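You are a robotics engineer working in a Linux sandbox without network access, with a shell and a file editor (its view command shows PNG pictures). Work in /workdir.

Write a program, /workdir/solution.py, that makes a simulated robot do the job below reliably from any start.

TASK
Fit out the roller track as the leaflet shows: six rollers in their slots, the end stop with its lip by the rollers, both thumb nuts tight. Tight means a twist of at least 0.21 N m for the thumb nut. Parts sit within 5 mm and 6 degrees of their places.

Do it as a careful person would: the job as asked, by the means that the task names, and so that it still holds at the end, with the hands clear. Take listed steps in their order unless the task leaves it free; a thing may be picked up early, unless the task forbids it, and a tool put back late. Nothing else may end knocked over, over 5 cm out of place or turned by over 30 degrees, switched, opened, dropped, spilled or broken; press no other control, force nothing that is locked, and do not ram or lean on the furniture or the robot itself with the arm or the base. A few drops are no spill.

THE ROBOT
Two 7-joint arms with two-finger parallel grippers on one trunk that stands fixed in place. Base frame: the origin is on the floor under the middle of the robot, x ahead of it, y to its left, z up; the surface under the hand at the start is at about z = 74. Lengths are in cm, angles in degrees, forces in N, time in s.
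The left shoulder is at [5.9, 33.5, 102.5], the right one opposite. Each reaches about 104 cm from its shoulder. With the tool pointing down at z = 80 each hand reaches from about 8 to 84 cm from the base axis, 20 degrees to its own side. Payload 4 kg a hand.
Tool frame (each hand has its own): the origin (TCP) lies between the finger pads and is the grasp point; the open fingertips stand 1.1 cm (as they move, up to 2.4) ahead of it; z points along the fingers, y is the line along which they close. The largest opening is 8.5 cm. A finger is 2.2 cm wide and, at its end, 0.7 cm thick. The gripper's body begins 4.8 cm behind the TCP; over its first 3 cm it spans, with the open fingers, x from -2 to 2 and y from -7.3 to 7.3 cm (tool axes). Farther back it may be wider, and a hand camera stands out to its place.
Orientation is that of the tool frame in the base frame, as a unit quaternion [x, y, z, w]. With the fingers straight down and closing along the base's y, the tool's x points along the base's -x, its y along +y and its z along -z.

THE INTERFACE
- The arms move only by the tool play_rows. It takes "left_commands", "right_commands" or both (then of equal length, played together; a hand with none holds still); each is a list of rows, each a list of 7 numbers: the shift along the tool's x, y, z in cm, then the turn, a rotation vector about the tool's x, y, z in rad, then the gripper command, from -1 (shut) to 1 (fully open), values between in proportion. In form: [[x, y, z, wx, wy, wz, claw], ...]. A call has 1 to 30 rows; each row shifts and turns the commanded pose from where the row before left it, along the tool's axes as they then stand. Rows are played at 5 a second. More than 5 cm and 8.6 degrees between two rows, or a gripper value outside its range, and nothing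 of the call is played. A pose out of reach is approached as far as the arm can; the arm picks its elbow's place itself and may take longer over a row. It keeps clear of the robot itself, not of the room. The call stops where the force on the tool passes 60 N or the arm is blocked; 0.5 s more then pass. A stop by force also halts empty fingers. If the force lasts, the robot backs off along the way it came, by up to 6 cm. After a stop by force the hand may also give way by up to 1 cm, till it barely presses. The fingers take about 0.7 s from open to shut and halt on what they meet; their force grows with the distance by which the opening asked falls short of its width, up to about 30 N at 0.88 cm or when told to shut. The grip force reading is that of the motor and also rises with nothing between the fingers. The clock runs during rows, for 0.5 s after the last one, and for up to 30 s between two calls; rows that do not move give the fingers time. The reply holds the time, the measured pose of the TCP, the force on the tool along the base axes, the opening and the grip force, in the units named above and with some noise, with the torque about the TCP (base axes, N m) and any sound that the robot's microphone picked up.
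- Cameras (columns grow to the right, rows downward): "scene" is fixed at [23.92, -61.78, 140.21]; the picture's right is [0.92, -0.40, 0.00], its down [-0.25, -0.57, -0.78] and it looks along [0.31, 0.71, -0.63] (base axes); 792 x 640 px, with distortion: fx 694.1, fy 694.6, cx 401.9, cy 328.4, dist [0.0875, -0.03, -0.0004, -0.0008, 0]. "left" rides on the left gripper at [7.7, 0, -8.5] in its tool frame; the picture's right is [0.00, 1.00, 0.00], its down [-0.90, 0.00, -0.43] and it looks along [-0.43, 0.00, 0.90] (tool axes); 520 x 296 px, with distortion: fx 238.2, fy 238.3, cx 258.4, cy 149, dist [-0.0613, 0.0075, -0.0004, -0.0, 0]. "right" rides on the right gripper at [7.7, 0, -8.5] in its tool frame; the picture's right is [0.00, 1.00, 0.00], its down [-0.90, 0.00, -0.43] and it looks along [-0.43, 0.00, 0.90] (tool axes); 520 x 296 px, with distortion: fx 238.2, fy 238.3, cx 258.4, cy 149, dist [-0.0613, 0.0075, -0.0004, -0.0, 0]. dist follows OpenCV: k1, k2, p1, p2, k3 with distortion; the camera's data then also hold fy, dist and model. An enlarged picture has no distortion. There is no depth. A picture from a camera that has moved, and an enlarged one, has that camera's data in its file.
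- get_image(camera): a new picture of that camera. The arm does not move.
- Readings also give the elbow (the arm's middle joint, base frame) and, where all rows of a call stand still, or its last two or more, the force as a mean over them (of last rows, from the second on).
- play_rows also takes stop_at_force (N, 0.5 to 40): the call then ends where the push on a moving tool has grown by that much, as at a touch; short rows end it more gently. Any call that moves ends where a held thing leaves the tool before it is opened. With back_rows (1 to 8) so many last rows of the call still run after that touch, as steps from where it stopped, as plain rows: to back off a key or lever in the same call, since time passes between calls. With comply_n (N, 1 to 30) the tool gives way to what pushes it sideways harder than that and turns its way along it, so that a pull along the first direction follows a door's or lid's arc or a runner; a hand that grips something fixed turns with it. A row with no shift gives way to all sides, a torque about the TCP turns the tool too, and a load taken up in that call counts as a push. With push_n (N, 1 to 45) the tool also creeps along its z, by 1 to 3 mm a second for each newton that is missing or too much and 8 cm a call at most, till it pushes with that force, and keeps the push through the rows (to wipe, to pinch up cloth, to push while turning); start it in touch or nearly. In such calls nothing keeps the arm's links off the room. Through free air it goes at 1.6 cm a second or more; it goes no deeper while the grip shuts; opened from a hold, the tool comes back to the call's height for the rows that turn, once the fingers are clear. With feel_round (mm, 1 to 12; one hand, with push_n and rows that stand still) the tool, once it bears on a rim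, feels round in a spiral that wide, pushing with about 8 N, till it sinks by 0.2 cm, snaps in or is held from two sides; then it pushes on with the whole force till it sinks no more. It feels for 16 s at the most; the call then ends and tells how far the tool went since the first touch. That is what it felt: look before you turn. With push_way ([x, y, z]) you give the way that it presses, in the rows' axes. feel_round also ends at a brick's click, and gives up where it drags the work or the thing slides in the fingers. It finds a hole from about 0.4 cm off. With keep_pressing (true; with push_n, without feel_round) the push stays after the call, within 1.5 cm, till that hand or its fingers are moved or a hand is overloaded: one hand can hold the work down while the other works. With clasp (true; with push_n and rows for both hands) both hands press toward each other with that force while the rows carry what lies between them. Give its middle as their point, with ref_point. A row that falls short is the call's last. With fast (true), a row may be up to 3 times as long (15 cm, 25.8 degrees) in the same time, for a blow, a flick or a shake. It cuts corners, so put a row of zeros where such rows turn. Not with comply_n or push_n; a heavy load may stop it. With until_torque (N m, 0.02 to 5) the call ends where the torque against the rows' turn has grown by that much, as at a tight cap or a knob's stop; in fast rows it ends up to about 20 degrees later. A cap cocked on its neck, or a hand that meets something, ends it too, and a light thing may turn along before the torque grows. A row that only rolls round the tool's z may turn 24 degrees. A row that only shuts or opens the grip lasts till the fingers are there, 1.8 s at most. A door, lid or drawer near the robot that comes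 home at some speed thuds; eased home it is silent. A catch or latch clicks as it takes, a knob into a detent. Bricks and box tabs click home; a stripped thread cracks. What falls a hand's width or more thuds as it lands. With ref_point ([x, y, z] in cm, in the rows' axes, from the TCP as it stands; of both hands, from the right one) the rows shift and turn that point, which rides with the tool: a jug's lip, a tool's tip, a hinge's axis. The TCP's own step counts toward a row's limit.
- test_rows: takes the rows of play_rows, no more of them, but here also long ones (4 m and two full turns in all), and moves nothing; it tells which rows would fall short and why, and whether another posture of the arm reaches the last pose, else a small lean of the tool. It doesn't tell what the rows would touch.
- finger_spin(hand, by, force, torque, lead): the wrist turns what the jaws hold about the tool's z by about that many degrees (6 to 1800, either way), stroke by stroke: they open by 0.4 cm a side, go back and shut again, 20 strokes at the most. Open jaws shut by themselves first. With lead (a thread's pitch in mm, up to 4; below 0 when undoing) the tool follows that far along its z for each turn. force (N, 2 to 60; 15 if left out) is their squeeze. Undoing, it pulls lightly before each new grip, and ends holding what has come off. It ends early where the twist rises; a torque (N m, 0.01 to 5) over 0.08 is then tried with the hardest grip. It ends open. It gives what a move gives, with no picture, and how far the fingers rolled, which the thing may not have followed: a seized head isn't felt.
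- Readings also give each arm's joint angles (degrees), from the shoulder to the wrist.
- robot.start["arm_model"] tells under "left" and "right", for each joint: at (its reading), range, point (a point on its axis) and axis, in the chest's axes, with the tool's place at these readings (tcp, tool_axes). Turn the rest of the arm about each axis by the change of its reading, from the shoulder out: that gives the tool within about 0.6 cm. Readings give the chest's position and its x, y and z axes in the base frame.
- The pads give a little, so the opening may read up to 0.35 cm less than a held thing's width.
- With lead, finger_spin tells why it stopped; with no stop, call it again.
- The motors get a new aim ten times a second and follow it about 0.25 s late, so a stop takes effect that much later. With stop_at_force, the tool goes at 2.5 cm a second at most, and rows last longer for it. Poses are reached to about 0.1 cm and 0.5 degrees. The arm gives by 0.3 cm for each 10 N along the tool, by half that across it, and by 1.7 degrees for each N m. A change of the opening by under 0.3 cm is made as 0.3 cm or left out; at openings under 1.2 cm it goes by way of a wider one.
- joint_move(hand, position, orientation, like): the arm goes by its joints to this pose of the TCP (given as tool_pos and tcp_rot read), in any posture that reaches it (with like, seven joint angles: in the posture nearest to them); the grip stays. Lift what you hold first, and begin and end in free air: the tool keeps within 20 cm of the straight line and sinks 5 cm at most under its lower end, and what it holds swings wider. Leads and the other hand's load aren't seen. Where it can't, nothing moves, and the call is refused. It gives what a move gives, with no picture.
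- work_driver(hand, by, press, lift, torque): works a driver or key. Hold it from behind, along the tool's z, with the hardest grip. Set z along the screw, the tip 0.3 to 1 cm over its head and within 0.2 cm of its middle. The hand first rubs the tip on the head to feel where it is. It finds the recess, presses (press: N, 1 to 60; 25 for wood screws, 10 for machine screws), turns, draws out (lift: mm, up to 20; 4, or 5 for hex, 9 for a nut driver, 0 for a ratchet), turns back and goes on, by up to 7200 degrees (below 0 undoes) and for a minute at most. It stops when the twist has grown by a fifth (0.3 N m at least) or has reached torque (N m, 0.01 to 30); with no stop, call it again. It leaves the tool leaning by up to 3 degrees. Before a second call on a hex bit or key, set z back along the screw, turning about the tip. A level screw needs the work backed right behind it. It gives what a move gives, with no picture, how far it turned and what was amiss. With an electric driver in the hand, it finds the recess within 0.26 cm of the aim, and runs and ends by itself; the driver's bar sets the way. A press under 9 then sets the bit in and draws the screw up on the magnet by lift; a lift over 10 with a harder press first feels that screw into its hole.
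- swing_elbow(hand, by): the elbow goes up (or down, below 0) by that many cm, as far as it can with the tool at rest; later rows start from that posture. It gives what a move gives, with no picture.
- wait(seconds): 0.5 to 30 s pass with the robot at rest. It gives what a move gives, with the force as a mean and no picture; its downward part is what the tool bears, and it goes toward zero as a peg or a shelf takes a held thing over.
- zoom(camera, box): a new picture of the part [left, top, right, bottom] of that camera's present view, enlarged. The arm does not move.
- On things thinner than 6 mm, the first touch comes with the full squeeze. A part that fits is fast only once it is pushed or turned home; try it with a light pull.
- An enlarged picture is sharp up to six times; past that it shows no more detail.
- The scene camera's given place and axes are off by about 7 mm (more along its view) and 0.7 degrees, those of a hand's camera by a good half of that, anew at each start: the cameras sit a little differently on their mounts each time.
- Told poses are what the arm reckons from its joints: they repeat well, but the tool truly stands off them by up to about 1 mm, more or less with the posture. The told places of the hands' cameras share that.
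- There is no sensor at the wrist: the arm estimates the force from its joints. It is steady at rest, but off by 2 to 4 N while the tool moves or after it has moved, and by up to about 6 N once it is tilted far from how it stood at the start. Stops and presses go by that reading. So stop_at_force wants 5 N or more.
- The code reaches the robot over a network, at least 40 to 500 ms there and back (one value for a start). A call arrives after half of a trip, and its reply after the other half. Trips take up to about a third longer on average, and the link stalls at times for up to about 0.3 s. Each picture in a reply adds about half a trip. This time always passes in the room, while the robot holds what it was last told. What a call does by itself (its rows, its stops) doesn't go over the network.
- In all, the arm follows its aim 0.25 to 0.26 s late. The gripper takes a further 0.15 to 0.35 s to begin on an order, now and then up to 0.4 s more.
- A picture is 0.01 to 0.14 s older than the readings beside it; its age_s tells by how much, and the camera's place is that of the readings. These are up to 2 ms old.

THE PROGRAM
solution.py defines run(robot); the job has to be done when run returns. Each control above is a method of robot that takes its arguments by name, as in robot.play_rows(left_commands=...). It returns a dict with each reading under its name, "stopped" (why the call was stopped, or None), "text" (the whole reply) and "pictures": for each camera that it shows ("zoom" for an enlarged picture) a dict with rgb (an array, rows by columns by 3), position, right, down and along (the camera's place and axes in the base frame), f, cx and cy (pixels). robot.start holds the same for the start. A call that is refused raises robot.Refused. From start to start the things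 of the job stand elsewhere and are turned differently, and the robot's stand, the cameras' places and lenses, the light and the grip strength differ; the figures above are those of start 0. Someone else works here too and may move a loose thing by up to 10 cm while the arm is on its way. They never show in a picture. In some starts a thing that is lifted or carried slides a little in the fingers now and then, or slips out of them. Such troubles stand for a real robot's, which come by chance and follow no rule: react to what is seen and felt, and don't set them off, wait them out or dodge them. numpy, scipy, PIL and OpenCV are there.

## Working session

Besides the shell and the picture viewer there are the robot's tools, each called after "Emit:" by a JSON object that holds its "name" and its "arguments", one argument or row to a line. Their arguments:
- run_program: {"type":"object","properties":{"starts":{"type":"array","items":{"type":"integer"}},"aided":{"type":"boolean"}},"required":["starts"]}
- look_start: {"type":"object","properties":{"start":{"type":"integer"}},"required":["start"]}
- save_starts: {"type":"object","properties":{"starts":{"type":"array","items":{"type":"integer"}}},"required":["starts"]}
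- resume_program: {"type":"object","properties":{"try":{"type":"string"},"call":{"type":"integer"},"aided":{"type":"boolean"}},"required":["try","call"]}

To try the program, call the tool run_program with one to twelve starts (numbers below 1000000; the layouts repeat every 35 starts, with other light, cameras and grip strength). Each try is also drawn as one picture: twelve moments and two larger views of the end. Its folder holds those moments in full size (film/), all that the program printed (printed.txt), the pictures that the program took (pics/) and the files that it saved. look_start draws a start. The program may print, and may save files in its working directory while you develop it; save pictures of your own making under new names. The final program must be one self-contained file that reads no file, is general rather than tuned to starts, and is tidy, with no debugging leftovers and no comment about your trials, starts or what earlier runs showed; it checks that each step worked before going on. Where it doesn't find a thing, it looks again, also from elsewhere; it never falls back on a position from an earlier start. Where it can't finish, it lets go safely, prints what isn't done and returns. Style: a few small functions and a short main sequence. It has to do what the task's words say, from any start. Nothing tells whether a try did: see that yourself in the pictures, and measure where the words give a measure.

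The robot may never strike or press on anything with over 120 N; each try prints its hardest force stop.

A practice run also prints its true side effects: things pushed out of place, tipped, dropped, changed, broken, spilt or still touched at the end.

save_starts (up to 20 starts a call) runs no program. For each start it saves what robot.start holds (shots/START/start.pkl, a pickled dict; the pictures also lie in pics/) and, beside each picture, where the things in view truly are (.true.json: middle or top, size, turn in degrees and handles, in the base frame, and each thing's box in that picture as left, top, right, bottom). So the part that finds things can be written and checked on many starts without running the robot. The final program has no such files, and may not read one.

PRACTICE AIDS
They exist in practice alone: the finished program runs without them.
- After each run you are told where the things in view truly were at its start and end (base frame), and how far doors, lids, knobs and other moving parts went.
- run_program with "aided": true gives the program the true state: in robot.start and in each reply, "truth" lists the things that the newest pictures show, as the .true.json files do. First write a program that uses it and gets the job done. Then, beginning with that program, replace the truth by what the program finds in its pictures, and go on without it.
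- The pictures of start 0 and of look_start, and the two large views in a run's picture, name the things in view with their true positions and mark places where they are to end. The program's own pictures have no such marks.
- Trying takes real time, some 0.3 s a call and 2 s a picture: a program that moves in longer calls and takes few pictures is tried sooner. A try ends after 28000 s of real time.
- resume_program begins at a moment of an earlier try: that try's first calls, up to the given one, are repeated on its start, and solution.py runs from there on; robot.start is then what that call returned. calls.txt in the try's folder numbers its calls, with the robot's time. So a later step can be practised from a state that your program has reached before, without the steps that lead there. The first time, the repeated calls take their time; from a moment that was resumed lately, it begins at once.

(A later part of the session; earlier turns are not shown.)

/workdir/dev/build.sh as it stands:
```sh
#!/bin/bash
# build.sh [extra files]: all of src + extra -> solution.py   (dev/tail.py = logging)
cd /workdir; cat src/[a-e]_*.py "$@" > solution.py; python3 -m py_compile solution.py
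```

```bash
cd /workdir; cat src/e_job.py
```

```text
# ---------------------------------------------------------------- the job

# at: the part's place in the track's frame; clear: from this far above, it touches nothing yet
Place = namedtuple("Place", "name at clear")
STEPS = [Place(name, pose(0, y, AXLE_HEIGHT), 3.0)
         for name in ("steel", "rubber") for y, wanted in zip(SLOT_Y, LEAFLET) if wanted == name]
STEPS += [Place("stop", pose(z=RAIL_TOP), STUD_TOP - RAIL_TOP + 0.4)]
STEPS += [Place("nut", pose(x, 0, NUT_SET_ON), 1.1) for x in (STUD_X, -STUD_X)]
OUTLOOKS = [(-10, 6, 26, 15, 0), (0, 29, 24, 90, 0), (0, 5, 22, 90, 0), (3, 17, 24, 180, 25), (3, 4, 14.5, 180, 0)]
SLIPS = {"nut": moves(x=(-0.4, 0.4, 0.1), z=(0, 0.8, 0.1))}
SLIPS["steel"] = SLIPS["rubber"] = SLIPS["stop"] = moves(x=(-2, 2, 0.25), z=(0, 1.5, 0.25), pitch=(-30, 30, 3))
NEAR_MISSES = [0, 0, 0.2, -0.2, 0.1, -0.1, 0.35, -0.35]
CRUISE = TABLE + 14.5
UPRIGHT = 2.0
MOVES_A_PART = 12


class Part:
    def __init__(self, name, at):
        self.name, self.at = name, at


def shapes(parts):
    return [(KINDS[part.name].shape, part.at) for part in parts]


def sits_at(name, at, goal):
    miss = inv(goal) @ at
    high, tilt = (0.6, 0.07) if name in LEAFLET else (0.35, 0.045)
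    return -0.9 < miss[2, 3] < high and norm(miss[:2, 3]) < 0.55 and (name == "nut" or abs(miss[2, 0]) < tilt)


class Job:
    def __init__(self, robot):
        self.robot, self.hands = robot, [Hand(robot, side) for side in ("left", "right")]
        self.track, self.views, self.loose, self.fitted = None, [], [], []
        self.random, self.setbacks = np.random.default_rng(0), 0

    def go(self, hand, *goals, **options):
        if not hand.move(*map(hand.drawn_in, goals), **options):
            raise Setback("the hand was stopped on its way")

    def travel(self, hand, goal, via=()):
        """Go there over the work with the other hand at rest, and keep back from the leaflet while turning."""
        other = self.hands[hand.sense > 0]
        if apart(other.at, other.rest) > 3:
            self.go(other, *self.route(other.at, other.rest))
        self.go(hand, *self.route(hand.at, goal, via))

    def route(self, start, goal, via=()):
        ends = [raised(at, max(CRUISE - at[2, 3], 0)) for at in (start, goal)]
        limit = np.inf if self.track is None else self.track[0, 3] + 12.5
        middle = [ends[0], *(placed([x, y, ends[1][2, 3]], at[:3, :3]) for (x, y), at in zip(via, ends)), ends[1]]
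        lift = raised(start, min(ends[0][2, 3] - start[2, 3], 3))
        return [lift, ends[0], *(pose(x=min(limit - at[0, 3], 0)) @ at for at in middle), ends[1], goal]

    def find_track(self):
        hand = self.hands[0]
        for x, y in ((53, 8), (60, -5), (45, 25), (45, -10)):
            self.travel(hand, pose(x, y, 104) @ DOWN)
            if found := detect([hand.look()], "track", [0], (62, 5), (30, 55)):
                self.track = raised(found[0], TABLE - found[0][2, 3])
                return
        raise Setback("the track is not to be seen")

    def look_round(self, hand, shift):
        hand.grip(8.5)
        for x, y, z, yaw, lean in OUTLOOKS:
            outlook = pose(x + shift[0] - abs(shift[0]) / 2, 16 + (y + shift[1]) * hand.sense, z, yaw * hand.sense)
            self.travel(hand, self.track @ outlook @ DOWN @ pose(pitch=lean))
            yield hand.look()

    def survey(self):
        """Look over the table with both hands and find the parts that are not yet fitted."""
        shift = self.random.uniform(-1, 1, 2) * min(2 * self.setbacks, 6)
        left, right = (list(self.look_round(hand, shift)) for hand in self.hands)
        if not self.views:
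            calibrate(left, self.track)
            calibrate(right, self.track)
            self.track = fit(left + right, KINDS["track"], self.track, ON_TABLE, reach=1.0)[0]
        self.views, self.loose = [view.without(shapes(self.fitted)) for view in left + right], []
        for name, count in Counter(place.name for place in STEPS[len(self.fitted):]).items():
            for heights in (KINDS[name].heights[:1], KINDS[name].heights):
                found = detect(self.views, name, heights, apply(self.track, [-1.5, 16, 0])[:2], (25, 56), self.edge())
                if len(found) >= count:
                    break
            self.loose += [Part(name, at) for at in found[:count]]

    def edge(self):
        """The x beyond which the leaflet may stand."""
        return self.track[0, 3] + 17

    def relief(self, but):
        return Relief(shapes(part for part in [Part("track", self.track), *self.fitted, *self.loose] if part is not but))

    def plan(self, part, goals, leans=LEANS):
        return best_plan(self.hands, part, goals, leans, self.relief(part), self.edge(),
                         lambda: self.random.uniform(0, min(self.setbacks, 3)))

    def is_bare(self, points):
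        """Whether some view shows nothing but the table at these points."""
        return any(sample(view.classes["plain"] * (1 - view.classes["dark"]) * view.free, view.project(points)[None]).mean() > 0.97
                   for view in self.views)

    def plan_aside(self, part):
        """A plan to a bare spot in front of the track that both hands reach."""
        corners, relief, spots = np.vstack(KINDS[part.name].shape), self.relief(part), []
        patch = box(*(np.arange(-half - 2.5, half + 2.6, 1.0) for half in corners.max(axis=0)[:2]), [corners[:, 2].min()])
        for x, y in product((-14.5, -17.5, -20.5), range(-12, 36, 3)):
            spot = self.track @ pose(x, y, -corners[:, 2].min(), 90)
            if (all(norm(hand.stretch(raised(spot, 6) @ DOWN)) < REACH - 1 for hand in self.hands)
                    and relief.under(apply(spot, patch))[:, 0].max() < TABLE + 0.1 and self.is_bare(apply(spot, patch))):
                spots.append(spot)
        spots.sort(key=lambda spot: apart(spot, self.track))
        return self.plan(part, [spot @ pose(yaw=yaw) for spot in spots[:3] for yaw in HOLDS[part.name].yaws])

    def next_move(self, place):
        """The plan to carry out next, and whether it ends at the place; parts in the frame go out first."""
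        parts = [part for part in self.loose if part.name == place.name]
        goal = self.track @ place.at
        parts = [part for part in parts if apart(part.at, goal) < 2.5] or parts
        for leans in ((0,), (3, -3), (6, -6), (9, -9), (12, -12)) if place.name == "nut" else (LEANS,):
            if plan := min(filter(None, (self.plan(part, [goal], leans) for part in parts)), key=lambda plan: plan.cost, default=None):
                break
        inside = [part for part in self.loose if place.name != "nut" and not (plan and part is plan.part)
                  and (abs(apply(inv(self.track), part.at[:3, 3])[:2] - (0, 16)) < (8, 19)).all()]
        if plan and not inside:
            return plan, True
        for part in inside or sorted(parts, key=lambda part: -part.at[0, 3]):
            if plan := self.plan_aside(part):
                return plan, False
        raise Setback("no such part is in sight and within reach")

    def pick(self, plan):
        """Grip the part, checking on the way down that it is still there."""
        hand, part, hold, views = plan.hand, plan.part, HOLDS[plan.part.name], []
        hand.grip(hold.opening)
        self.travel(hand, part.at @ plan.take @ pose(z=-8))
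        for back in (1.5, 0):
            views.append(hand.look())
            at, share = measure(views[-1], part.name, part.at)
            if share < 0.45 or apart(at, part.at) > 1.5 or not resembles(views[0], part.name, at):
                raise Setback("the part is not where it was")
            part.at = locate(views, part.name, at)
            hand.move(part.at @ plan.take @ pose(z=-back), step=0.7, stop_at_force=10)
            if apart(hand.at, part.at @ plan.take @ pose(z=-back)) > 0.5:
                raise Setback("the fingers met something")
        hand.grip(0)
        hand.took_at = hand.at
        if abs(hand.gap - hold.width) > 0.25:
            raise Setback("the grip missed the part")

    def sight(self, plan, last=None):
        """From one view: the part's pose in the tool's frame, and the goal's pose as the track shows there."""
        hand, name, kind, hold = plan.hand, plan.part.name, KINDS[plan.part.name], HOLDS[plan.part.name]
        if abs(hand.gap - hold.width) > 0.25:
            raise Setback("the part has slipped out")
        view, meant, pads = hand.look(), hand.at @ inv(plan.give), plan.give @ pose(z=tip_ahead(hold.width) - hold.depth)
        starts = [meant, meant if last is None else hand.at @ last, align(view, kind, meant, pads @ SLIPS[name] @ inv(pads))]
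        fits = [fit([view], kind, start, [0.15, 0.02, 0.06, 0.1, 0.6 * (name != "nut"), 0.3], pads, 0.3) for start in starts]
        at, share = fits[np.argmax([share + favour for (_, share), favour in zip(fits, (0.1, 0.05, 0))])]
        if share < 0.3:
            raise Setback("the part sits askew in the fingers")
        view = view.without([(kind.shape, at), *shapes(self.fitted)])
        near = pose(*apply(inv(self.track), at[:3, 3]))
        track = fit([view], KINDS["track"], self.track, [0.1, 0.1, 0, 0, 0, 0.1], near, 0.3)[0]
        return inv(hand.at) @ at, track @ inv(self.track) @ plan.goal

    def detour(self, plan):
        """Points that lead a nut beside the rollers to its stud, as it could fall between them."""
        (x, y, _), goal = (apply(inv(self.track), at[:3, 3]) for at in (plan.part.at, plan.goal))
        if plan.part.name != "nut" or not self.fitted or y < 0 or abs(goal[0]) > 9:
            return []
        return apply(self.track, [(np.copysign(12, x), y, 0), (np.copysign(12, x), -1.5, 0)])[:, :2]

    def set_down(self, plan, place):
        """Carry the part to its goal and lower it; at a place, until it is seen to sit there."""
        hand, above, clear = plan.hand, plan.goal @ plan.give, place.clear if place else 1.0
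        self.travel(hand, raised(above, max(CRUISE - above[2, 3], clear + 2)), self.detour(plan))
        held, goal = self.sight(plan)
        for offset in NEAR_MISSES:
            self.go(hand, raised(goal @ inv(held), clear + 1), raised(goal @ inv(held), clear), step=1.0)
            held, goal = self.sight(plan, held)
            seat = goal @ pose(x=offset) @ inv(held)
            hand.settle(raised(seat, clear))
            hand.move(raised(seat, -0.3), step=0.3, stop_at_force=7)
            if place and place.name not in LEAFLET and hand.at[2, 3] > seat[2, 3] + 0.3:
                hand.feel_in()
            held, goal = self.sight(plan, held)
            plan.part.at = hand.at @ held
            if not place or sits_at(place.name, plan.part.at, goal):
                return
            hand.move(raised(hand.at, seat[2, 3] + clear + 1 - hand.at[2, 3]), step=0.5)
        raise Setback("the part does not go in")

    def tighten(self, plan):
        """Spin the nut down its stud until it takes the torque, and snug it up. A leaning hand makes short strokes."""
        hand, start, turns = plan.hand, plan.hand.at, 0.0
        seated = raised(plan.goal, NUT_TIGHT - NUT_SET_ON)
        stroke, back = (720, 0) if leaning(start) < UPRIGHT else (90, -45)
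        for _ in range(4320 // stroke + 2):
            rolled, tight = hand.spin(stroke, 0.25)
            if hand.gap < HOLDS["nut"].width:
                raise Setback("the fingers have lost the nut")
            if tight and rolled < 20:
                hand.spin(60, 0.4)
                hand.spin(30, 0.4)
                return seated
            turns += rolled / 360
            hand.move(raised(start, max(-THREAD * turns, seated[2, 3] - plan.part.at[2, 3])) @ pose(yaw=back))
        raise Setback("the nut does not come tight")

    def release(self, hand, part, goal):
        """Let go, rise, and see that the part has stayed."""
        hand.grip(max(HOLDS[part.name].width + 0.7, hand.gap))
        self.go(hand, raised(hand.at, 3), raised(hand.at, 8), step=1.5)
        view = hand.look()
        at, share = measure(view, part.name, goal)
        part.at = locate([view], part.name, at)
        if share < 0.4 or not (resembles(view, part.name, at) and sits_at(part.name, part.at, goal)):
            raise Setback("the part has not stayed where it was put")

    def let_go(self):
        """After a setback: put back what a hand still holds, open it and rise."""
        for hand in self.hands:
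            if hand.claw == -1:
                if hand.gap > 0.2 and apart(hand.at, hand.took_at) > 0.5:
                    self.travel(hand, raised(hand.took_at, 7))
                    hand.move(hand.took_at, step=0.4, stop_at_force=12)
                hand.grip(hand.gap + 1.2)
            if hand.at[2, 3] < CRUISE - 1:
                self.go(hand, raised(hand.at, CRUISE - hand.at[2, 3]), step=1.5)

    def bring(self, place):
        """Make the next move toward filling this place; True once it is filled."""
        plan, final = self.next_move(place)
        self.pick(plan)
        if not (final and sits_at(place.name, plan.part.at, plan.goal)):
            self.set_down(plan, place if final else None)
            if place.name == "nut" and leaning(plan.hand.at) > UPRIGHT:
                final = False  # it is gripped anew for turning, as upright as the arm allows
        goal = self.tighten(plan) if final and place.name == "nut" else plan.goal
        self.release(plan.hand, plan.part, goal)
        if final:
            self.loose.remove(plan.part)
            self.fitted.append(plan.part)
        return final

    def fit_part(self, place):
        """Fill this place; after a setback look again and try anew."""
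        self.setbacks = 0
        for _ in range(MOVES_A_PART):
            try:
                if not self.loose:
                    self.let_go()
                    self.survey()
                if self.bring(place):
                    return
            except (Setback, self.robot.Refused) as why:
                print(f"{place.name}: {why}")
                self.setbacks, self.loose = self.setbacks + 1, []
        raise Setback("no try worked")


def run(robot):
    job = Job(robot)
    try:
        job.find_track()
        for place in STEPS:
            job.fit_part(place)
    except (Setback, robot.Refused) as why:
        print(f"Not done ({why}):", ", ".join(place.name for place in STEPS[len(job.fitted):]))
    with suppress(Setback, robot.Refused):
        job.let_go()
        job.travel(job.hands[0], job.hands[0].rest)
```

```bash
cd /workdir; dev/build.sh; cp solution.py dev/clean_v1.py; wc -l solution.py; ls runs | tail -30
```

```text
904 solution.py
014_start76
015_start77
015_start78
015_start79
015_start80
015_start81
015_start82
015_start83
015_start84
015_start85
015_start86
015_start87
015_start94
016_start77
017_start77
018_start77
019_start77
020_start100
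020_start105
020_start110
020_start113
020_start115
020_start120
020_start125
020_start129
020_start90
020_start93
020_start95
020_start98
021_start93
```

Emit:
{"name": "run_program", "arguments": {
  "starts": [130,131,132,133,134,135,136,137,138,139,140,141],
  "aided": false
}}

```text
start 130: the program ran to its end; ended at 829 s after 231 calls; force stops 0; side effects: none; picture: runs/022_start130/film.png
truly, at the start (base frame, cm): steel roller middle [49.5, -27.0, 76.3], turned 56.0 degrees; steel roller middle [52.8, 41.1, 76.3], turned 96.0 degrees; steel roller middle [46.0, -32.2, 76.3], turned 56.0 degrees; rubber roller middle [53.4, 34.9, 76.3], turned 96.0 degrees; steel roller middle [54.1, 28.8, 76.3], turned 96.0 degrees; rubber roller middle [52.9, -21.8, 76.3], turned 56.0 degrees; end stop middle [74.0, 13.3, 76.5], turned -10.0 degrees; thumb nut middle [74.9, -18.3, 74.8], turned -108.0 degrees; thumb nut middle [72.2, -5.3, 74.8], turned -33.0 degrees; roller board middle [53.4, 34.9, 74.6], turned -84.0 degrees; roller board middle [49.5, -27.0, 74.6], turned -124.0 degrees; address label middle [54.5, 57.5, 81.5], turned -90.0 degrees; label feeder middle [58.6, 57.5, 77.7], turned -90.0 degrees; tape hub middle [55.3, -45.6, 76.4], turned 90.0 degrees
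truly, at the end (base frame, cm): steel roller middle [60.0, -2.0, 78.0], turned 90.0 degrees; steel roller middle [60.0, 13.0, 78.0], turned 90.0 degrees; steel roller middle [60.0, 8.0, 78.0], turned 90.0 degrees; rubber roller middle [60.0, 3.0, 78.0], turned 90.0 degrees; steel roller middle [60.1, 18.1, 78.0], turned 90.0 degrees; rubber roller middle [59.9, -6.9, 78.0], turned 90.0 degrees; end stop middle [60.0, -13.8, 81.5], turned -90.0 degrees; thumb nut middle [67.6, -13.8, 80.2], turned 91.0 degrees; thumb nut middle [52.4, -13.8, 80.2], turned -85.0 degrees; address label middle [54.5, 57.5, 81.5], turned -90.0 degrees; tape hub middle [55.3, -45.6, 76.4], turned 90.0 degrees; roller board middle [53.4, 35.0, 74.6], turned -84.0 degrees; roller board middle [49.5, -27.0, 74.6], turned -124.0 degrees; tape hub middle [55.3, -56.4, 76.4], turned 90.0 degrees; teal mailer right inner wall middle [37.3, 64.2, 74.1], turned to 0.0 degrees (shut 90.0, open 0.0); label feeder middle [58.6, 57.5, 77.7], turned -90.0 degrees
truly, parts that move: teal mailer right inner wall turns from 90 (shut) to 0 (open) degrees: 0 at the start, 0 to 0 on the way, 0 at the end; teal mailer right wall top turns from 90 (shut) to 0 (open) degrees: 0 at the start, 0 to 0 on the way, 0 at the end; teal mailer right outer wall turns from 90 (shut) to 0 (open) degrees: -0 at the start, -0 to -0 on the way, -0 at the end; teal mailer right back ear turns from 90 (shut) to 0 (open) degrees: 0 at the start, 0 to 0 on the way, 0 at the end

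start 131: the program ran to its end; ended at 844 s after 249 calls; force stops 0; side effects: none; picture: runs/022_start131/film.png
truly, at the start (base frame, cm): steel roller middle [56.2, -25.7, 76.3], turned 97.0 degrees; steel roller middle [63.3, 47.4, 76.3], turned 101.0 degrees; steel roller middle [56.9, -31.9, 76.3], turned 97.0 degrees; rubber roller middle [64.5, 41.3, 76.3], turned 101.0 degrees; steel roller middle [65.7, 35.2, 76.3], turned 101.0 degrees; rubber roller middle [55.4, -19.6, 76.3], turned 97.0 degrees; end stop middle [75.2, 18.9, 76.5], turned 7.0 degrees; thumb nut middle [60.4, 9.1, 74.8], turned -131.0 degrees; thumb nut middle [73.6, -8.2, 74.8], turned 5.0 degrees; roller board middle [56.2, -25.7, 74.6], turned -83.0 degrees; tape hub middle [55.3, -40.6, 76.4], turned 90.0 degrees; hub board middle [60.0, -46.0, 74.6], turned -90.0 degrees; tape hub middle [64.7, -46.0, 76.4], turned 90.0 degrees; tape hub middle [55.3, -51.4, 76.4], turned 90.0 degrees; roller board middle [64.5, 41.3, 74.6], turned -79.0 degrees; roller track leaflet middle [91.6, 11.6, 87.3], turned -90.0 degrees
truly, at the end (base frame, cm): steel roller middle [60.0, 13.0, 78.0], turned 90.0 degrees; steel roller middle [60.1, 18.0, 78.0], turned 90.0 degrees; steel roller middle [60.0, 3.0, 78.0], turned 90.0 degrees; rubber roller middle [60.0, -2.0, 78.0], turned 90.0 degrees; steel roller middle [60.1, 23.0, 78.0], turned 90.0 degrees; rubber roller middle [59.9, 8.0, 78.0], turned 90.0 degrees; end stop middle [60.0, -8.9, 81.5], turned -90.0 degrees; thumb nut middle [67.6, -8.8, 80.2], turned 171.0 degrees; thumb nut middle [52.4, -8.8, 80.2], turned -25.0 degrees; tape hub middle [55.3, -40.6, 76.4], turned 90.0 degrees; tape hub middle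 [55.3, -51.4, 76.4], turned 90.0 degrees; address label middle [54.5, 62.5, 81.5], turned -90.0 degrees; hub board middle [60.0, -46.0, 74.6], turned -90.0 degrees; roller board middle [56.2, -25.7, 74.6], turned -83.0 degrees; tape hub middle [64.7, -46.0, 76.4], turned 90.0 degrees; label feeder middle [58.6, 62.5, 77.7], turned -90.0 degrees
truly, parts that move: teal mailer right inner wall turns from 90 (shut) to 0 (open) degrees: 0 at the start, 0 to 0 on the way, 0 at the end; teal mailer right wall top turns from 90 (shut) to 0 (open) degrees: 0 at the start, 0 to 0 on the way, 0 at the end; teal mailer right outer wall turns from 90 (shut) to 0 (open) degrees: -0 at the start, -0 to -0 on the way, -0 at the end; teal mailer right lid wing turns from 90 (shut) to 0 (open) degrees: 0 at the start, 0 to 0 on the way, 0 at the end

start 132: the program ran to its end; ended at 990 s after 261 calls; force stops 0; side effects: none; picture: runs/022_start132/film.png
truly, at the start (base frame, cm): steel roller middle [61.4, -17.9, 76.3], turned 66.0 degrees; steel roller middle [56.5, 50.7, 76.3], turned 99.0 degrees; steel roller middle [59.0, -23.5, 76.3], turned 66.0 degrees; rubber roller middle [57.5, 44.6, 76.3], turned 99.0 degrees; steel roller middle [58.6, 38.5, 76.3], turned 99.0 degrees; rubber roller middle [63.9, -12.2, 76.3], turned 66.0 degrees; end stop middle [72.1, 32.7, 76.5], turned -2.0 degrees; thumb nut middle [58.1, 5.4, 74.8], turned -177.0 degrees; thumb nut middle [59.9, 13.5, 74.8], turned -58.0 degrees; roller board middle [57.5, 44.6, 74.6], turned -81.0 degrees; roller board middle [61.4, -17.9, 74.6], turned -114.0 degrees; tape hub middle [55.3, -35.6, 76.4], turned 90.0 degrees; address label middle [54.6, 67.5, 81.5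], turned -90.0 degrees; hub board middle [60.0, -41.0, 74.6], turned -90.0 degrees; tape hub middle [55.3, -46.4, 76.4], turned 90.0 degrees; tape hub middle [64.7, -41.0, 76.4], turned 90.0 degrees
truly, at the end (base frame, cm): steel roller middle [60.1, 18.0, 78.0], turned 90.0 degrees; steel roller middle [60.1, 23.0, 78.0], turned 90.0 degrees; steel roller middle [60.0, 8.0, 78.0], turned 90.0 degrees; rubber roller middle [60.0, 13.0, 78.0], turned 90.0 degrees; steel roller middle [60.1, 28.0, 78.0], turned 90.0 degrees; rubber roller middle [59.9, 3.0, 78.0], turned 90.0 degrees; end stop middle [60.0, -3.9, 81.5], turned -90.0 degrees; thumb nut middle [52.4, -3.8, 80.2], turned 132.0 degrees; thumb nut middle [67.6, -3.8, 80.2], turned -105.0 degrees; tape hub middle [55.3, -46.4, 76.4], turned 90.0 degrees; tape hub middle [55.3, -35.6, 76.4], turned 90.0 degrees; roller board middle [57.5, 44.6, 74.6], turned -81.0 degrees; hub board middle [60.0, -41.0, 74.6], turned -90.0 degrees; address label middle [54.6, 67.5, 81.5], turned -90.0 degrees; tape hub middle [64.7, -41.0, 76.4], turned 90.0 degrees; triple tape dispenser middle [61.5, -62.0, 78.6], turned -90.0 degrees
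truly, parts that move: teal mailer right inner wall turns from 90 (shut) to 0 (open) degrees: 0 at the start, 0 to 0 on the way, 0 at the end; teal mailer right wall top turns from 90 (shut) to 0 (open) degrees: 0 at the start, 0 to 0 on the way, 0 at the end; teal mailer right front ear turns from 90 (shut) to 0 (open) degrees: -0 at the start, -0 to -0 on the way, -0 at the end

start 133: the program ran to its end; ended at 941 s after 264 calls; force stops 0; side effects: none; picture: runs/022_start133/film.png
truly, at the start (base frame, cm): steel roller middle [73.7, -26.6, 76.3], turned 102.0 degrees; steel roller middle [66.5, 43.5, 76.3], turned 105.0 degrees; steel roller middle [75.0, -32.7, 76.3], turned 102.0 degrees; rubber roller middle [68.1, 37.5, 76.3], turned 105.0 degrees; steel roller middle [69.7, 31.5, 76.3], turned 105.0 degrees; rubber roller middle [72.4, -20.6, 76.3], turned 102.0 degrees; end stop middle [78.5, 15.1, 76.5], turned 3.0 degrees; thumb nut middle [81.7, -0.4, 74.8], turned -25.0 degrees; thumb nut middle [68.0, -4.0, 74.8], turned 40.0 degrees; roller board middle [73.7, -26.6, 74.6], turned -78.0 degrees; tape hub middle [60.3, -45.6, 76.4], turned 90.0 degrees; roller board middle [68.1, 37.5, 74.6], turned -75.0 degrees; address label middle [59.5, 57.5, 81.5], turned -90.0 degrees; hub board middle [65.0, -51.0, 74.6], turned -90.0 degrees
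truly, at the end (base frame, cm): steel roller middle [65.1, 8.0, 78.0], turned 90.0 degrees; steel roller middle [65.0, 13.0, 78.0], turned 90.0 degrees; steel roller middle [65.0, -2.0, 78.0], turned 90.0 degrees; rubber roller middle [65.0, 3.0, 78.0], turned 90.0 degrees; steel roller middle [65.0, 18.0, 78.0], turned 90.0 degrees; rubber roller middle [65.0, -7.0, 78.0], turned 90.0 degrees; end stop middle [65.1, -13.8, 81.5], turned -90.0 degrees; thumb nut middle [57.4, -13.8, 80.2], turned -53.0 degrees; thumb nut middle [72.6, -13.8, 80.2], turned 13.0 degrees; address label middle [59.5, 57.5, 81.5], turned -90.0 degrees; tape hub middle [60.3, -45.6, 76.4], turned 90.0 degrees; tape hub middle [60.3, -56.4, 76.4], turned 90.0 degrees; label feeder middle [63.6, 57.5, 77.7], turned -90.0 degrees; hub board middle [65.0, -51.0, 74.6], turned -90.0 degrees; roller board middle [68.1, 37.5, 74.6], turned -75.0 degrees; tape hub middle [69.7, -51.0, 76.4], turned 90.0 degrees
truly, parts that move: teal mailer right inner wall turns from 90 (shut) to 0 (open) degrees: 0 at the start, 0 to 0 on the way, 0 at the end; teal mailer right back ear turns from 90 (shut) to 0 (open) degrees: 0 at the start, 0 to 0 on the way, 0 at the end; teal mailer right wall top turns from 90 (shut) to 0 (open) degrees: 0 at the start, 0 to 0 on the way, 0 at the end

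start 134: the program ran to its end; ended at 830 s after 229 calls; force stops 0; side effects: none; picture: runs/022_start134/film.png
truly, at the start (base frame, cm): steel roller middle [53.9, -23.3, 76.3], turned 96.0 degrees; steel roller middle [47.6, 43.6, 76.3], turned 86.0 degrees; steel roller middle [54.6, -29.4, 76.3], turned 96.0 degrees; rubber roller middle [47.2, 37.4, 76.3], turned 86.0 degrees; steel roller middle [46.8, 31.3, 76.3], turned 86.0 degrees; rubber roller middle [53.2, -17.1, 76.3], turned 96.0 degrees; end stop middle [75.0, 18.6, 76.5], turned -177.0 degrees; thumb nut middle [77.5, -6.5, 74.8], turned -41.0 degrees; thumb nut middle [66.9, -21.1, 74.8], turned -100.0 degrees; roller board middle [53.9, -23.3, 74.6], turned -84.0 degrees; tape hub middle [55.3, -40.6, 76.4], turned 90.0 degrees; hub board middle [60.0, -46.0, 74.6], turned -90.0 degrees; tape hub middle [64.7, -46.0, 76.4], turned 90.0 degrees; tape hub middle [55.3, -51.4, 76.4], turned 90.0 degrees; roller board middle [47.2, 37.4, 74.6], turned -94.0 degrees
truly, at the end (base frame, cm): steel roller middle [59.9, 13.0, 78.0], turned 90.0 degrees; steel roller middle [60.1, 18.0, 78.0], turned 90.0 degrees; steel roller middle [60.0, 3.0, 78.0], turned 90.0 degrees; rubber roller middle [60.0, 8.0, 78.0], turned 90.0 degrees; steel roller middle [60.1, 23.0, 78.0], turned 90.0 degrees; rubber roller middle [60.0, -1.9, 78.0], turned 90.0 degrees; end stop middle [60.0, -8.9, 81.5], turned -90.0 degrees; thumb nut middle [52.4, -8.8, 80.2], turned 139.0 degrees; thumb nut middle [67.6, -8.8, 80.2], turned -128.0 degrees; roller board middle [47.2, 37.5, 74.6], turned -94.0 degrees; tape hub middle [55.3, -40.6, 76.4], turned 90.0 degrees; tape hub middle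 [55.3, -51.4, 76.4], turned 90.0 degrees; address label middle [54.5, 62.5, 81.5], turned -90.0 degrees; hub board middle [60.0, -46.0, 74.6], turned -90.0 degrees; roller board middle [53.9, -23.3, 74.6], turned -84.0 degrees; tape hub middle [64.7, -46.0, 76.4], turned 90.0 degrees
truly, parts that move: teal mailer right inner wall turns from 90 (shut) to 0 (open) degrees: 0 at the start, 0 to 0 on the way, 0 at the end; teal mailer right wall top turns from 90 (shut) to 0 (open) degrees: 0 at the start, 0 to 0 on the way, 0 at the end; teal mailer right outer wall turns from 90 (shut) to 0 (open) degrees: -0 at the start, -0 to -0 on the way, -0 at the end

start 135: the program ran to its end; ended at 845 s after 247 calls; force stops 0; side effects: none; picture: runs/022_start135/film.png
truly, at the start (base frame, cm): steel roller middle [53.5, -23.0, 76.3], turned 98.0 degrees; steel roller middle [56.3, 46.2, 76.3], turned 106.0 degrees; steel roller middle [54.3, -29.1, 76.3], turned 98.0 degrees; rubber roller middle [57.9, 40.2, 76.3], turned 106.0 degrees; steel roller middle [59.6, 34.3, 76.3], turned 106.0 degrees; rubber roller middle [52.6, -16.9, 76.3], turned 98.0 degrees; end stop middle [73.7, 22.8, 76.5], turned 4.0 degrees; thumb nut middle [58.1, 8.0, 74.8], turned -43.0 degrees; thumb nut middle [74.4, -3.2, 74.8], turned -8.0 degrees; roller board middle [53.5, -23.0, 74.6], turned -82.0 degrees; tape hub middle [55.3, -40.6, 76.4], turned 90.0 degrees; roller board middle [57.9, 40.2, 74.6], turned -74.0 degrees; hub board middle [60.0, -46.0, 74.6], turned -90.0 degrees; tape hub middle [64.7, -46.0, 76.4], turned 90.0 degrees; tape hub middle [55.3, -51.4, 76.4], turned 90.0 degrees
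truly, at the end (base frame, cm): steel roller middle [60.0, 13.0, 78.0], turned 90.0 degrees; steel roller middle [59.9, 18.0, 78.0], turned 90.0 degrees; steel roller middle [60.1, 3.0, 78.0], turned 90.0 degrees; rubber roller middle [60.0, 8.0, 78.0], turned 90.0 degrees; steel roller middle [60.1, 23.0, 78.0], turned 90.0 degrees; rubber roller middle [60.0, -2.0, 78.0], turned 90.0 degrees; end stop middle [60.1, -8.9, 81.5], turned -90.0 degrees; thumb nut middle [67.6, -8.8, 80.2], turned -114.0 degrees; tape hub middle [55.3, -40.6, 76.4], turned 90.0 degrees; tape hub middle [55.3, -51.4, 76.4], turned 90.0 degrees; address label middle [54.6, 62.5, 81.5], turned -90.0 degrees; roller board middle [57.9, 40.2, 74.6], turned -74.0 degrees; hub board middle [60.0, -46.0, 74.6], turned -90.0 degrees; roller board middle [53.5, -23.0, 74.6], turned -82.0 degrees; tape hub middle [64.7, -46.0, 76.4], turned 90.0 degrees; label feeder middle [58.6, 62.5, 77.7], turned -90.0 degrees
truly, parts that move: teal mailer right inner wall turns from 90 (shut) to 0 (open) degrees: 0 at the start, 0 to 0 on the way, 0 at the end; teal mailer right wall top turns from 90 (shut) to 0 (open) degrees: 0 at the start, 0 to 0 on the way, 0 at the end

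start 136: the program ran to its end; ended at 916 s after 245 calls; force stops 0; side effects: none; picture: runs/022_start136/film.png
truly, at the start (base frame, cm): steel roller middle [56.6, -27.9, 76.3], turned 90.0 degrees; steel roller middle [59.7, 42.7, 76.3], turned 85.0 degrees; steel roller middle [56.6, -34.1, 76.3], turned 90.0 degrees; rubber roller middle [59.2, 36.5, 76.3], turned 85.0 degrees; steel roller middle [58.7, 30.3, 76.3], turned 85.0 degrees; rubber roller middle [56.6, -21.7, 76.3], turned 90.0 degrees; end stop middle [80.5, 9.5, 76.5], turned -9.0 degrees; thumb nut middle [67.1, 6.9, 74.8], turned 103.0 degrees; thumb nut middle [71.9, -20.5, 74.8], turned 62.0 degrees; roller board middle [56.6, -27.9, 74.6], turned -90.0 degrees; roller board middle [59.2, 36.5, 74.6], turned -95.0 degrees
truly, at the end (base frame, cm): steel roller middle [65.0, 8.0, 78.0], turned 90.0 degrees; steel roller middle [65.0, 13.0, 78.0], turned 90.0 degrees; steel roller middle [65.1, -2.0, 78.0], turned 90.0 degrees; rubber roller middle [65.1, -7.0, 78.0], turned 90.0 degrees; steel roller middle [65.1, 18.1, 78.0], turned 90.0 degrees; rubber roller middle [65.0, 3.0, 78.0], turned 90.0 degrees; end stop middle [64.9, -13.9, 81.5], turned -90.0 degrees; thumb nut middle [72.6, -13.8, 80.2], turned 66.0 degrees; thumb nut middle [57.4, -13.8, 80.2], turned -25.0 degrees; address label middle [59.5, 57.5, 81.5], turned -90.0 degrees; tape hub middle [60.3, -45.6, 76.4], turned 90.0 degrees; roller board middle [59.2, 36.5, 74.6], turned -95.0 degrees; roller board middle [56.6, -28.0, 74.6], turned -90.0 degrees; tape hub middle [60.3, -56.4, 76.4], turned 90.0 degrees; label feeder middle [63.6, 57.5, 77.7], turned -90.0 degrees; hub board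 middle [65.0, -51.0, 74.6], turned -90.0 degrees
truly, parts that move: teal mailer right inner wall turns from 90 (shut) to 0 (open) degrees: 0 at the start, 0 to 0 on the way, 0 at the end; teal mailer right back ear turns from 90 (shut) to 0 (open) degrees: 0 at the start, 0 to 0 on the way, 0 at the end; teal mailer right wall top turns from 90 (shut) to 0 (open) degrees: 0 at the start, 0 to 0 on the way, 0 at the end

start 137: the program ran to its end; ended at 837 s after 230 calls; force stops 0; side effects: none; picture: runs/022_start137/film.png
truly, at the start (base frame, cm): steel roller middle [50.7, -21.9, 76.3], turned 69.0 degrees; steel roller middle [67.0, 44.5, 76.3], turned 70.0 degrees; steel roller middle [48.5, -27.7, 76.3], turned 69.0 degrees; rubber roller middle [64.9, 38.7, 76.3], turned 70.0 degrees; steel roller middle [62.8, 32.8, 76.3], turned 70.0 degrees; rubber roller middle [52.9, -16.1, 76.3], turned 69.0 degrees; end stop middle [75.0, 13.0, 76.5], turned 19.0 degrees; thumb nut middle [77.2, -1.6, 74.8], turned -54.0 degrees; thumb nut middle [73.2, -16.1, 74.8], turned -29.0 degrees; roller board middle [50.7, -21.9, 74.6], turned -111.0 degrees; tape hub middle [55.3, -40.6, 76.4], turned 90.0 degrees; hub board middle [60.0, -46.0, 74.6], turned -90.0 degrees; tape hub middle [64.7, -46.0, 76.4], turned 90.0 degrees; tape hub middle [55.3, -51.4, 76.4], turned 90.0 degrees
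truly, at the end (base frame, cm): steel roller middle [60.0, 3.0, 78.0], turned 90.0 degrees; steel roller middle [60.0, 18.0, 78.0], turned 90.0 degrees; steel roller middle [60.0, 13.0, 78.0], turned 90.0 degrees; rubber roller middle [60.0, -2.0, 78.0], turned 90.0 degrees; steel roller middle [60.1, 23.0, 78.0], turned 90.0 degrees; rubber roller middle [60.1, 8.0, 78.0], turned 90.0 degrees; end stop middle [60.0, -8.8, 81.5], turned -90.0 degrees; thumb nut middle [52.4, -8.8, 80.2], turned -77.0 degrees; thumb nut middle [67.6, -8.8, 80.2], turned -105.0 degrees; tape hub middle [55.3, -40.6, 76.4], turned 90.0 degrees; tape hub middle [55.3, -51.4, 76.4], turned 90.0 degrees; hub board middle [60.0, -46.0, 74.6], turned -90.0 degrees; roller board middle [50.7, -21.9, 74.6], turned -111.0 degrees; tape hub middle [64.7, -46.0, 76.4], turned 90.0 degrees; label feeder middle [58.6, 62.5, 77.7], turned -90.0 degrees; roller board middle [64.9, 38.7, 74.6], turned -110.0 degrees

start 138: the program ran to its end; ended at 989 s after 283 calls; force stops 0; side effects: none; picture: runs/022_start138/film.png
truly, at the start (base frame, cm): steel roller middle [59.7, -22.9, 76.3], turned 83.0 degrees; steel roller middle [60.2, 48.0, 76.3], turned 59.0 degrees; steel roller middle [58.9, -29.0, 76.3], turned 83.0 degrees; rubber roller middle [57.0, 42.7, 76.3], turned 59.0 degrees; steel roller middle [53.8, 37.3, 76.3], turned 59.0 degrees; rubber roller middle [60.5, -16.7, 76.3], turned 83.0 degrees; end stop middle [73.4, 21.9, 76.5], turned 7.0 degrees; thumb nut middle [62.1, 11.7, 74.8], turned 21.0 degrees; thumb nut middle [73.3, -2.5, 74.8], turned 96.0 degrees; roller board middle [57.0, 42.7, 74.6], turned -121.0 degrees; roller board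 middle [59.7, -22.9, 74.6], turned -97.0 degrees; tape hub middle [55.3, -40.6, 76.4], turned 90.0 degrees
truly, at the end (base frame, cm): steel roller middle [60.0, 13.0, 78.0], turned 90.0 degrees; steel roller middle [60.0, 18.0, 78.0], turned 90.0 degrees; steel roller middle [59.9, 3.0, 78.0], turned 90.0 degrees; rubber roller middle [60.1, 8.0, 78.0], turned 90.0 degrees; steel roller middle [60.0, 23.0, 78.0], turned 90.0 degrees; rubber roller middle [60.0, -2.0, 78.0], turned 90.0 degrees; end stop middle [60.0, -8.8, 81.5], turned -90.0 degrees; thumb nut middle [67.6, -8.8, 80.2], turned -51.0 degrees; tape hub middle [55.3, -40.6, 76.4], turned 90.0 degrees; tape hub middle [55.3, -51.4, 76.4], turned 90.0 degrees; roller board middle [57.1, 42.7, 74.6], turned -121.0 degrees; address label middle [54.6, 62.5, 81.5], turned -90.0 degrees; hub board middle [60.0, -46.0, 74.6], turned -90.0 degrees; tape hub middle [64.7, -46.0, 76.4], turned 90.0 degrees; label feeder middle [58.6, 62.5, 77.7], turned -90.0 degrees; roller board middle [59.7, -22.9, 74.6], turned -97.0 degrees
truly, parts that move: teal mailer right inner wall turns from 90 (shut) to 0 (open) degrees: 0 at the start, 0 to 0 on the way, 0 at the end
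stop: the part is not where it was

start 139: the program ran to its end; ended at 962 s after 299 calls; force stops 0; side effects: none; picture: runs/022_start139/film.png
truly, at the start (base frame, cm): steel roller middle [54.2, -24.0, 76.3], turned 90.0 degrees; steel roller middle [60.8, 47.4, 76.3], turned 77.0 degrees; steel roller middle [54.2, -30.2, 76.3], turned 90.0 degrees; rubber roller middle [59.3, 41.4, 76.3], turned 77.0 degrees; steel roller middle [57.9, 35.4, 76.3], turned 77.0 degrees; rubber roller middle [54.2, -17.8, 76.3], turned 90.0 degrees; end stop middle [59.2, 13.8, 76.5], turned 0.0 degrees; thumb nut middle [73.9, -5.2, 74.8], turned -23.0 degrees; thumb nut middle [75.0, -14.0, 74.8], turned -43.0 degrees; roller board middle [59.3, 41.4, 74.6], turned -103.0 degrees; roller board middle [54.2, -24.0, 74.6], turned -90.0 degrees; tape hub middle [55.3, -40.6, 76.4], turned 90.0 degrees; roller track leaflet middle [87.7, 15.8, 87.3], turned -91.0 degrees
truly, at the end (base frame, cm): steel roller middle [60.1, 13.0, 78.0], turned 90.0 degrees; steel roller middle [60.1, 18.0, 78.0], turned 90.0 degrees; steel roller middle [60.0, 3.0, 78.0], turned 90.0 degrees; rubber roller middle [60.1, 8.0, 78.0], turned 90.0 degrees; steel roller middle [60.1, 23.0, 78.0], turned 90.0 degrees; rubber roller middle [60.0, -2.0, 78.0], turned 90.0 degrees; end stop middle [60.1, -8.9, 81.5], turned -90.0 degrees; thumb nut middle [67.6, -8.8, 80.2], turned 143.0 degrees; tape hub middle [55.3, -40.6, 76.4], turned 90.0 degrees; tape hub middle [55.3, -51.4, 76.4], turned 90.0 degrees; address label middle [54.6, 62.5, 81.5], turned -90.0 degrees; roller board middle [59.3, 41.4, 74.6], turned -103.0 degrees; hub board middle [60.0, -46.0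, 74.6], turned -90.0 degrees; roller board middle [54.2, -24.0, 74.6], turned -90.0 degrees; tape hub middle [64.7, -46.0, 76.4], turned 90.0 degrees; label feeder middle [58.6, 62.5, 77.7], turned -90.0 degrees
steel: the hand was stopped on its way

start 140: the program ran to its end; ended at 815 s after 238 calls; force stops 0; side effects: none; picture: runs/022_start140/film.png
truly, at the start (base frame, cm): steel roller middle [55.2, -23.2, 76.3], turned 94.0 degrees; steel roller middle [60.2, 45.5, 76.3], turned 69.0 degrees; steel roller middle [55.6, -29.4, 76.3], turned 94.0 degrees; rubber roller middle [58.0, 39.7, 76.3], turned 69.0 degrees; steel roller middle [55.8, 33.9, 76.3], turned 69.0 degrees; rubber roller middle [54.8, -17.0, 76.3], turned 94.0 degrees; end stop middle [75.1, 16.8, 76.5], turned 13.0 degrees; thumb nut middle [58.0, 11.9, 74.8], turned -157.0 degrees; thumb nut middle [72.0, -16.2, 74.8], turned -47.0 degrees; roller board middle [58.0, 39.7, 74.6], turned -111.0 degrees; roller board middle [55.2, -23.2, 74.6], turned -86.0 degrees; tape hub middle [55.3, -40.6, 76.4], turned 90.0 degrees; address label middle [54.5, 62.5, 81.5], turned -90.0 degrees
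truly, at the end (base frame, cm): steel roller middle [59.9, 13.0, 78.0], turned 90.0 degrees; steel roller middle [60.0, 18.0, 78.0], turned 90.0 degrees; steel roller middle [60.0, 3.0, 78.0], turned 90.0 degrees; rubber roller middle [60.0, 8.0, 78.0], turned 90.0 degrees; steel roller middle [60.1, 23.0, 78.0], turned 90.0 degrees; rubber roller middle [59.9, -2.0, 78.0], turned 90.0 degrees; end stop middle [60.0, -8.8, 81.5], turned -90.0 degrees; thumb nut middle [52.4, -8.8, 80.2], turned -103.0 degrees; tape hub middle [55.3, -40.6, 76.4], turned 90.0 degrees; tape hub middle [55.3, -51.4, 76.4], turned 90.0 degrees; address label middle [54.5, 62.5, 81.5], turned -90.0 degrees; roller board middle [58.0, 39.7, 74.6], turned -111.0 degrees; hub board middle [60.0, -46.0, 74.6], turned -90.0 degrees; tape hub middle [64.7, -46.0, 76.4], turned 90.0 degrees; roller board middle [55.2, -23.2, 74.6], turned -86.0 degrees; label feeder middle [58.6, 62.5, 77.7], turned -90.0 degrees

start 141: the program ran to its end; ended at 975 s after 240 calls; force stops 0; side effects: none; picture: runs/022_start141/film.png
truly, at the start (base frame, cm): steel roller middle [57.1, -22.8, 76.3], turned 107.0 degrees; steel roller middle [53.7, 43.4, 76.3], turned 91.0 degrees; steel roller middle [58.9, -28.8, 76.3], turned 107.0 degrees; rubber roller middle [53.8, 37.2, 76.3], turned 91.0 degrees; steel roller middle [53.9, 31.0, 76.3], turned 91.0 degrees; rubber roller middle [55.3, -16.9, 76.3], turned 107.0 degrees; end stop middle [76.0, 12.4, 76.5], turned -7.0 degrees; thumb nut middle [75.3, -2.8, 74.8], turned 50.0 degrees; thumb nut middle [76.1, -10.2, 74.8], turned 32.0 degrees; roller board middle [57.1, -22.8, 74.6], turned -73.0 degrees; tape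 hub middle [55.3, -40.6, 76.4], turned 90.0 degrees; hub board middle [60.0, -46.0, 74.6], turned -90.0 degrees; tape hub middle [64.7, -46.0, 76.4], turned 90.0 degrees; tape hub middle [55.3, -51.4, 76.4], turned 90.0 degrees; roller board middle [53.8, 37.2, 74.6], turned -89.0 degrees
truly, at the end (base frame, cm): steel roller middle [60.0, 13.0, 78.0], turned 90.0 degrees; steel roller middle [60.1, 18.0, 78.0], turned 90.0 degrees; steel roller middle [60.0, 3.0, 78.0], turned 90.0 degrees; rubber roller middle [60.0, 8.0, 78.0], turned 90.0 degrees; steel roller middle [60.0, 23.0, 78.0], turned 90.0 degrees; rubber roller middle [60.0, -2.0, 78.0], turned 90.0 degrees; end stop middle [60.0, -8.8, 81.5], turned -90.0 degrees; thumb nut middle [52.4, -8.8, 80.2], turned -128.0 degrees; thumb nut middle [67.6, -8.8, 80.2], turned -145.0 degrees; tape hub middle [55.3, -40.6, 76.4], turned 90.0 degrees; roller board middle [53.8, 37.1, 74.6], turned -89.0 degrees; tape hub middle [55.3, -51.4, 76.4], turned 90.0 degrees; address label middle [54.5, 62.5, 81.5], turned -90.0 degrees; hub board middle [60.0, -46.0, 74.6], turned -90.0 degrees; tape hub middle [64.7, -46.0, 76.4], turned 90.0 degrees; label feeder middle [58.6, 62.5, 77.7], turned -90.0 degrees
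truly, parts that move: teal mailer right inner wall turns from 90 (shut) to 0 (open) degrees: 0 at the start, 0 to 0 on the way, 0 at the end; teal mailer right wall top turns from 90 (shut) to 0 (open) degrees: 0 at the start, 0 to 0 on the way, 0 at the end; teal mailer right back ear turns from 90 (shut) to 0 (open) degrees: 0 at the start, 0 to 0 on the way, 0 at the end
```

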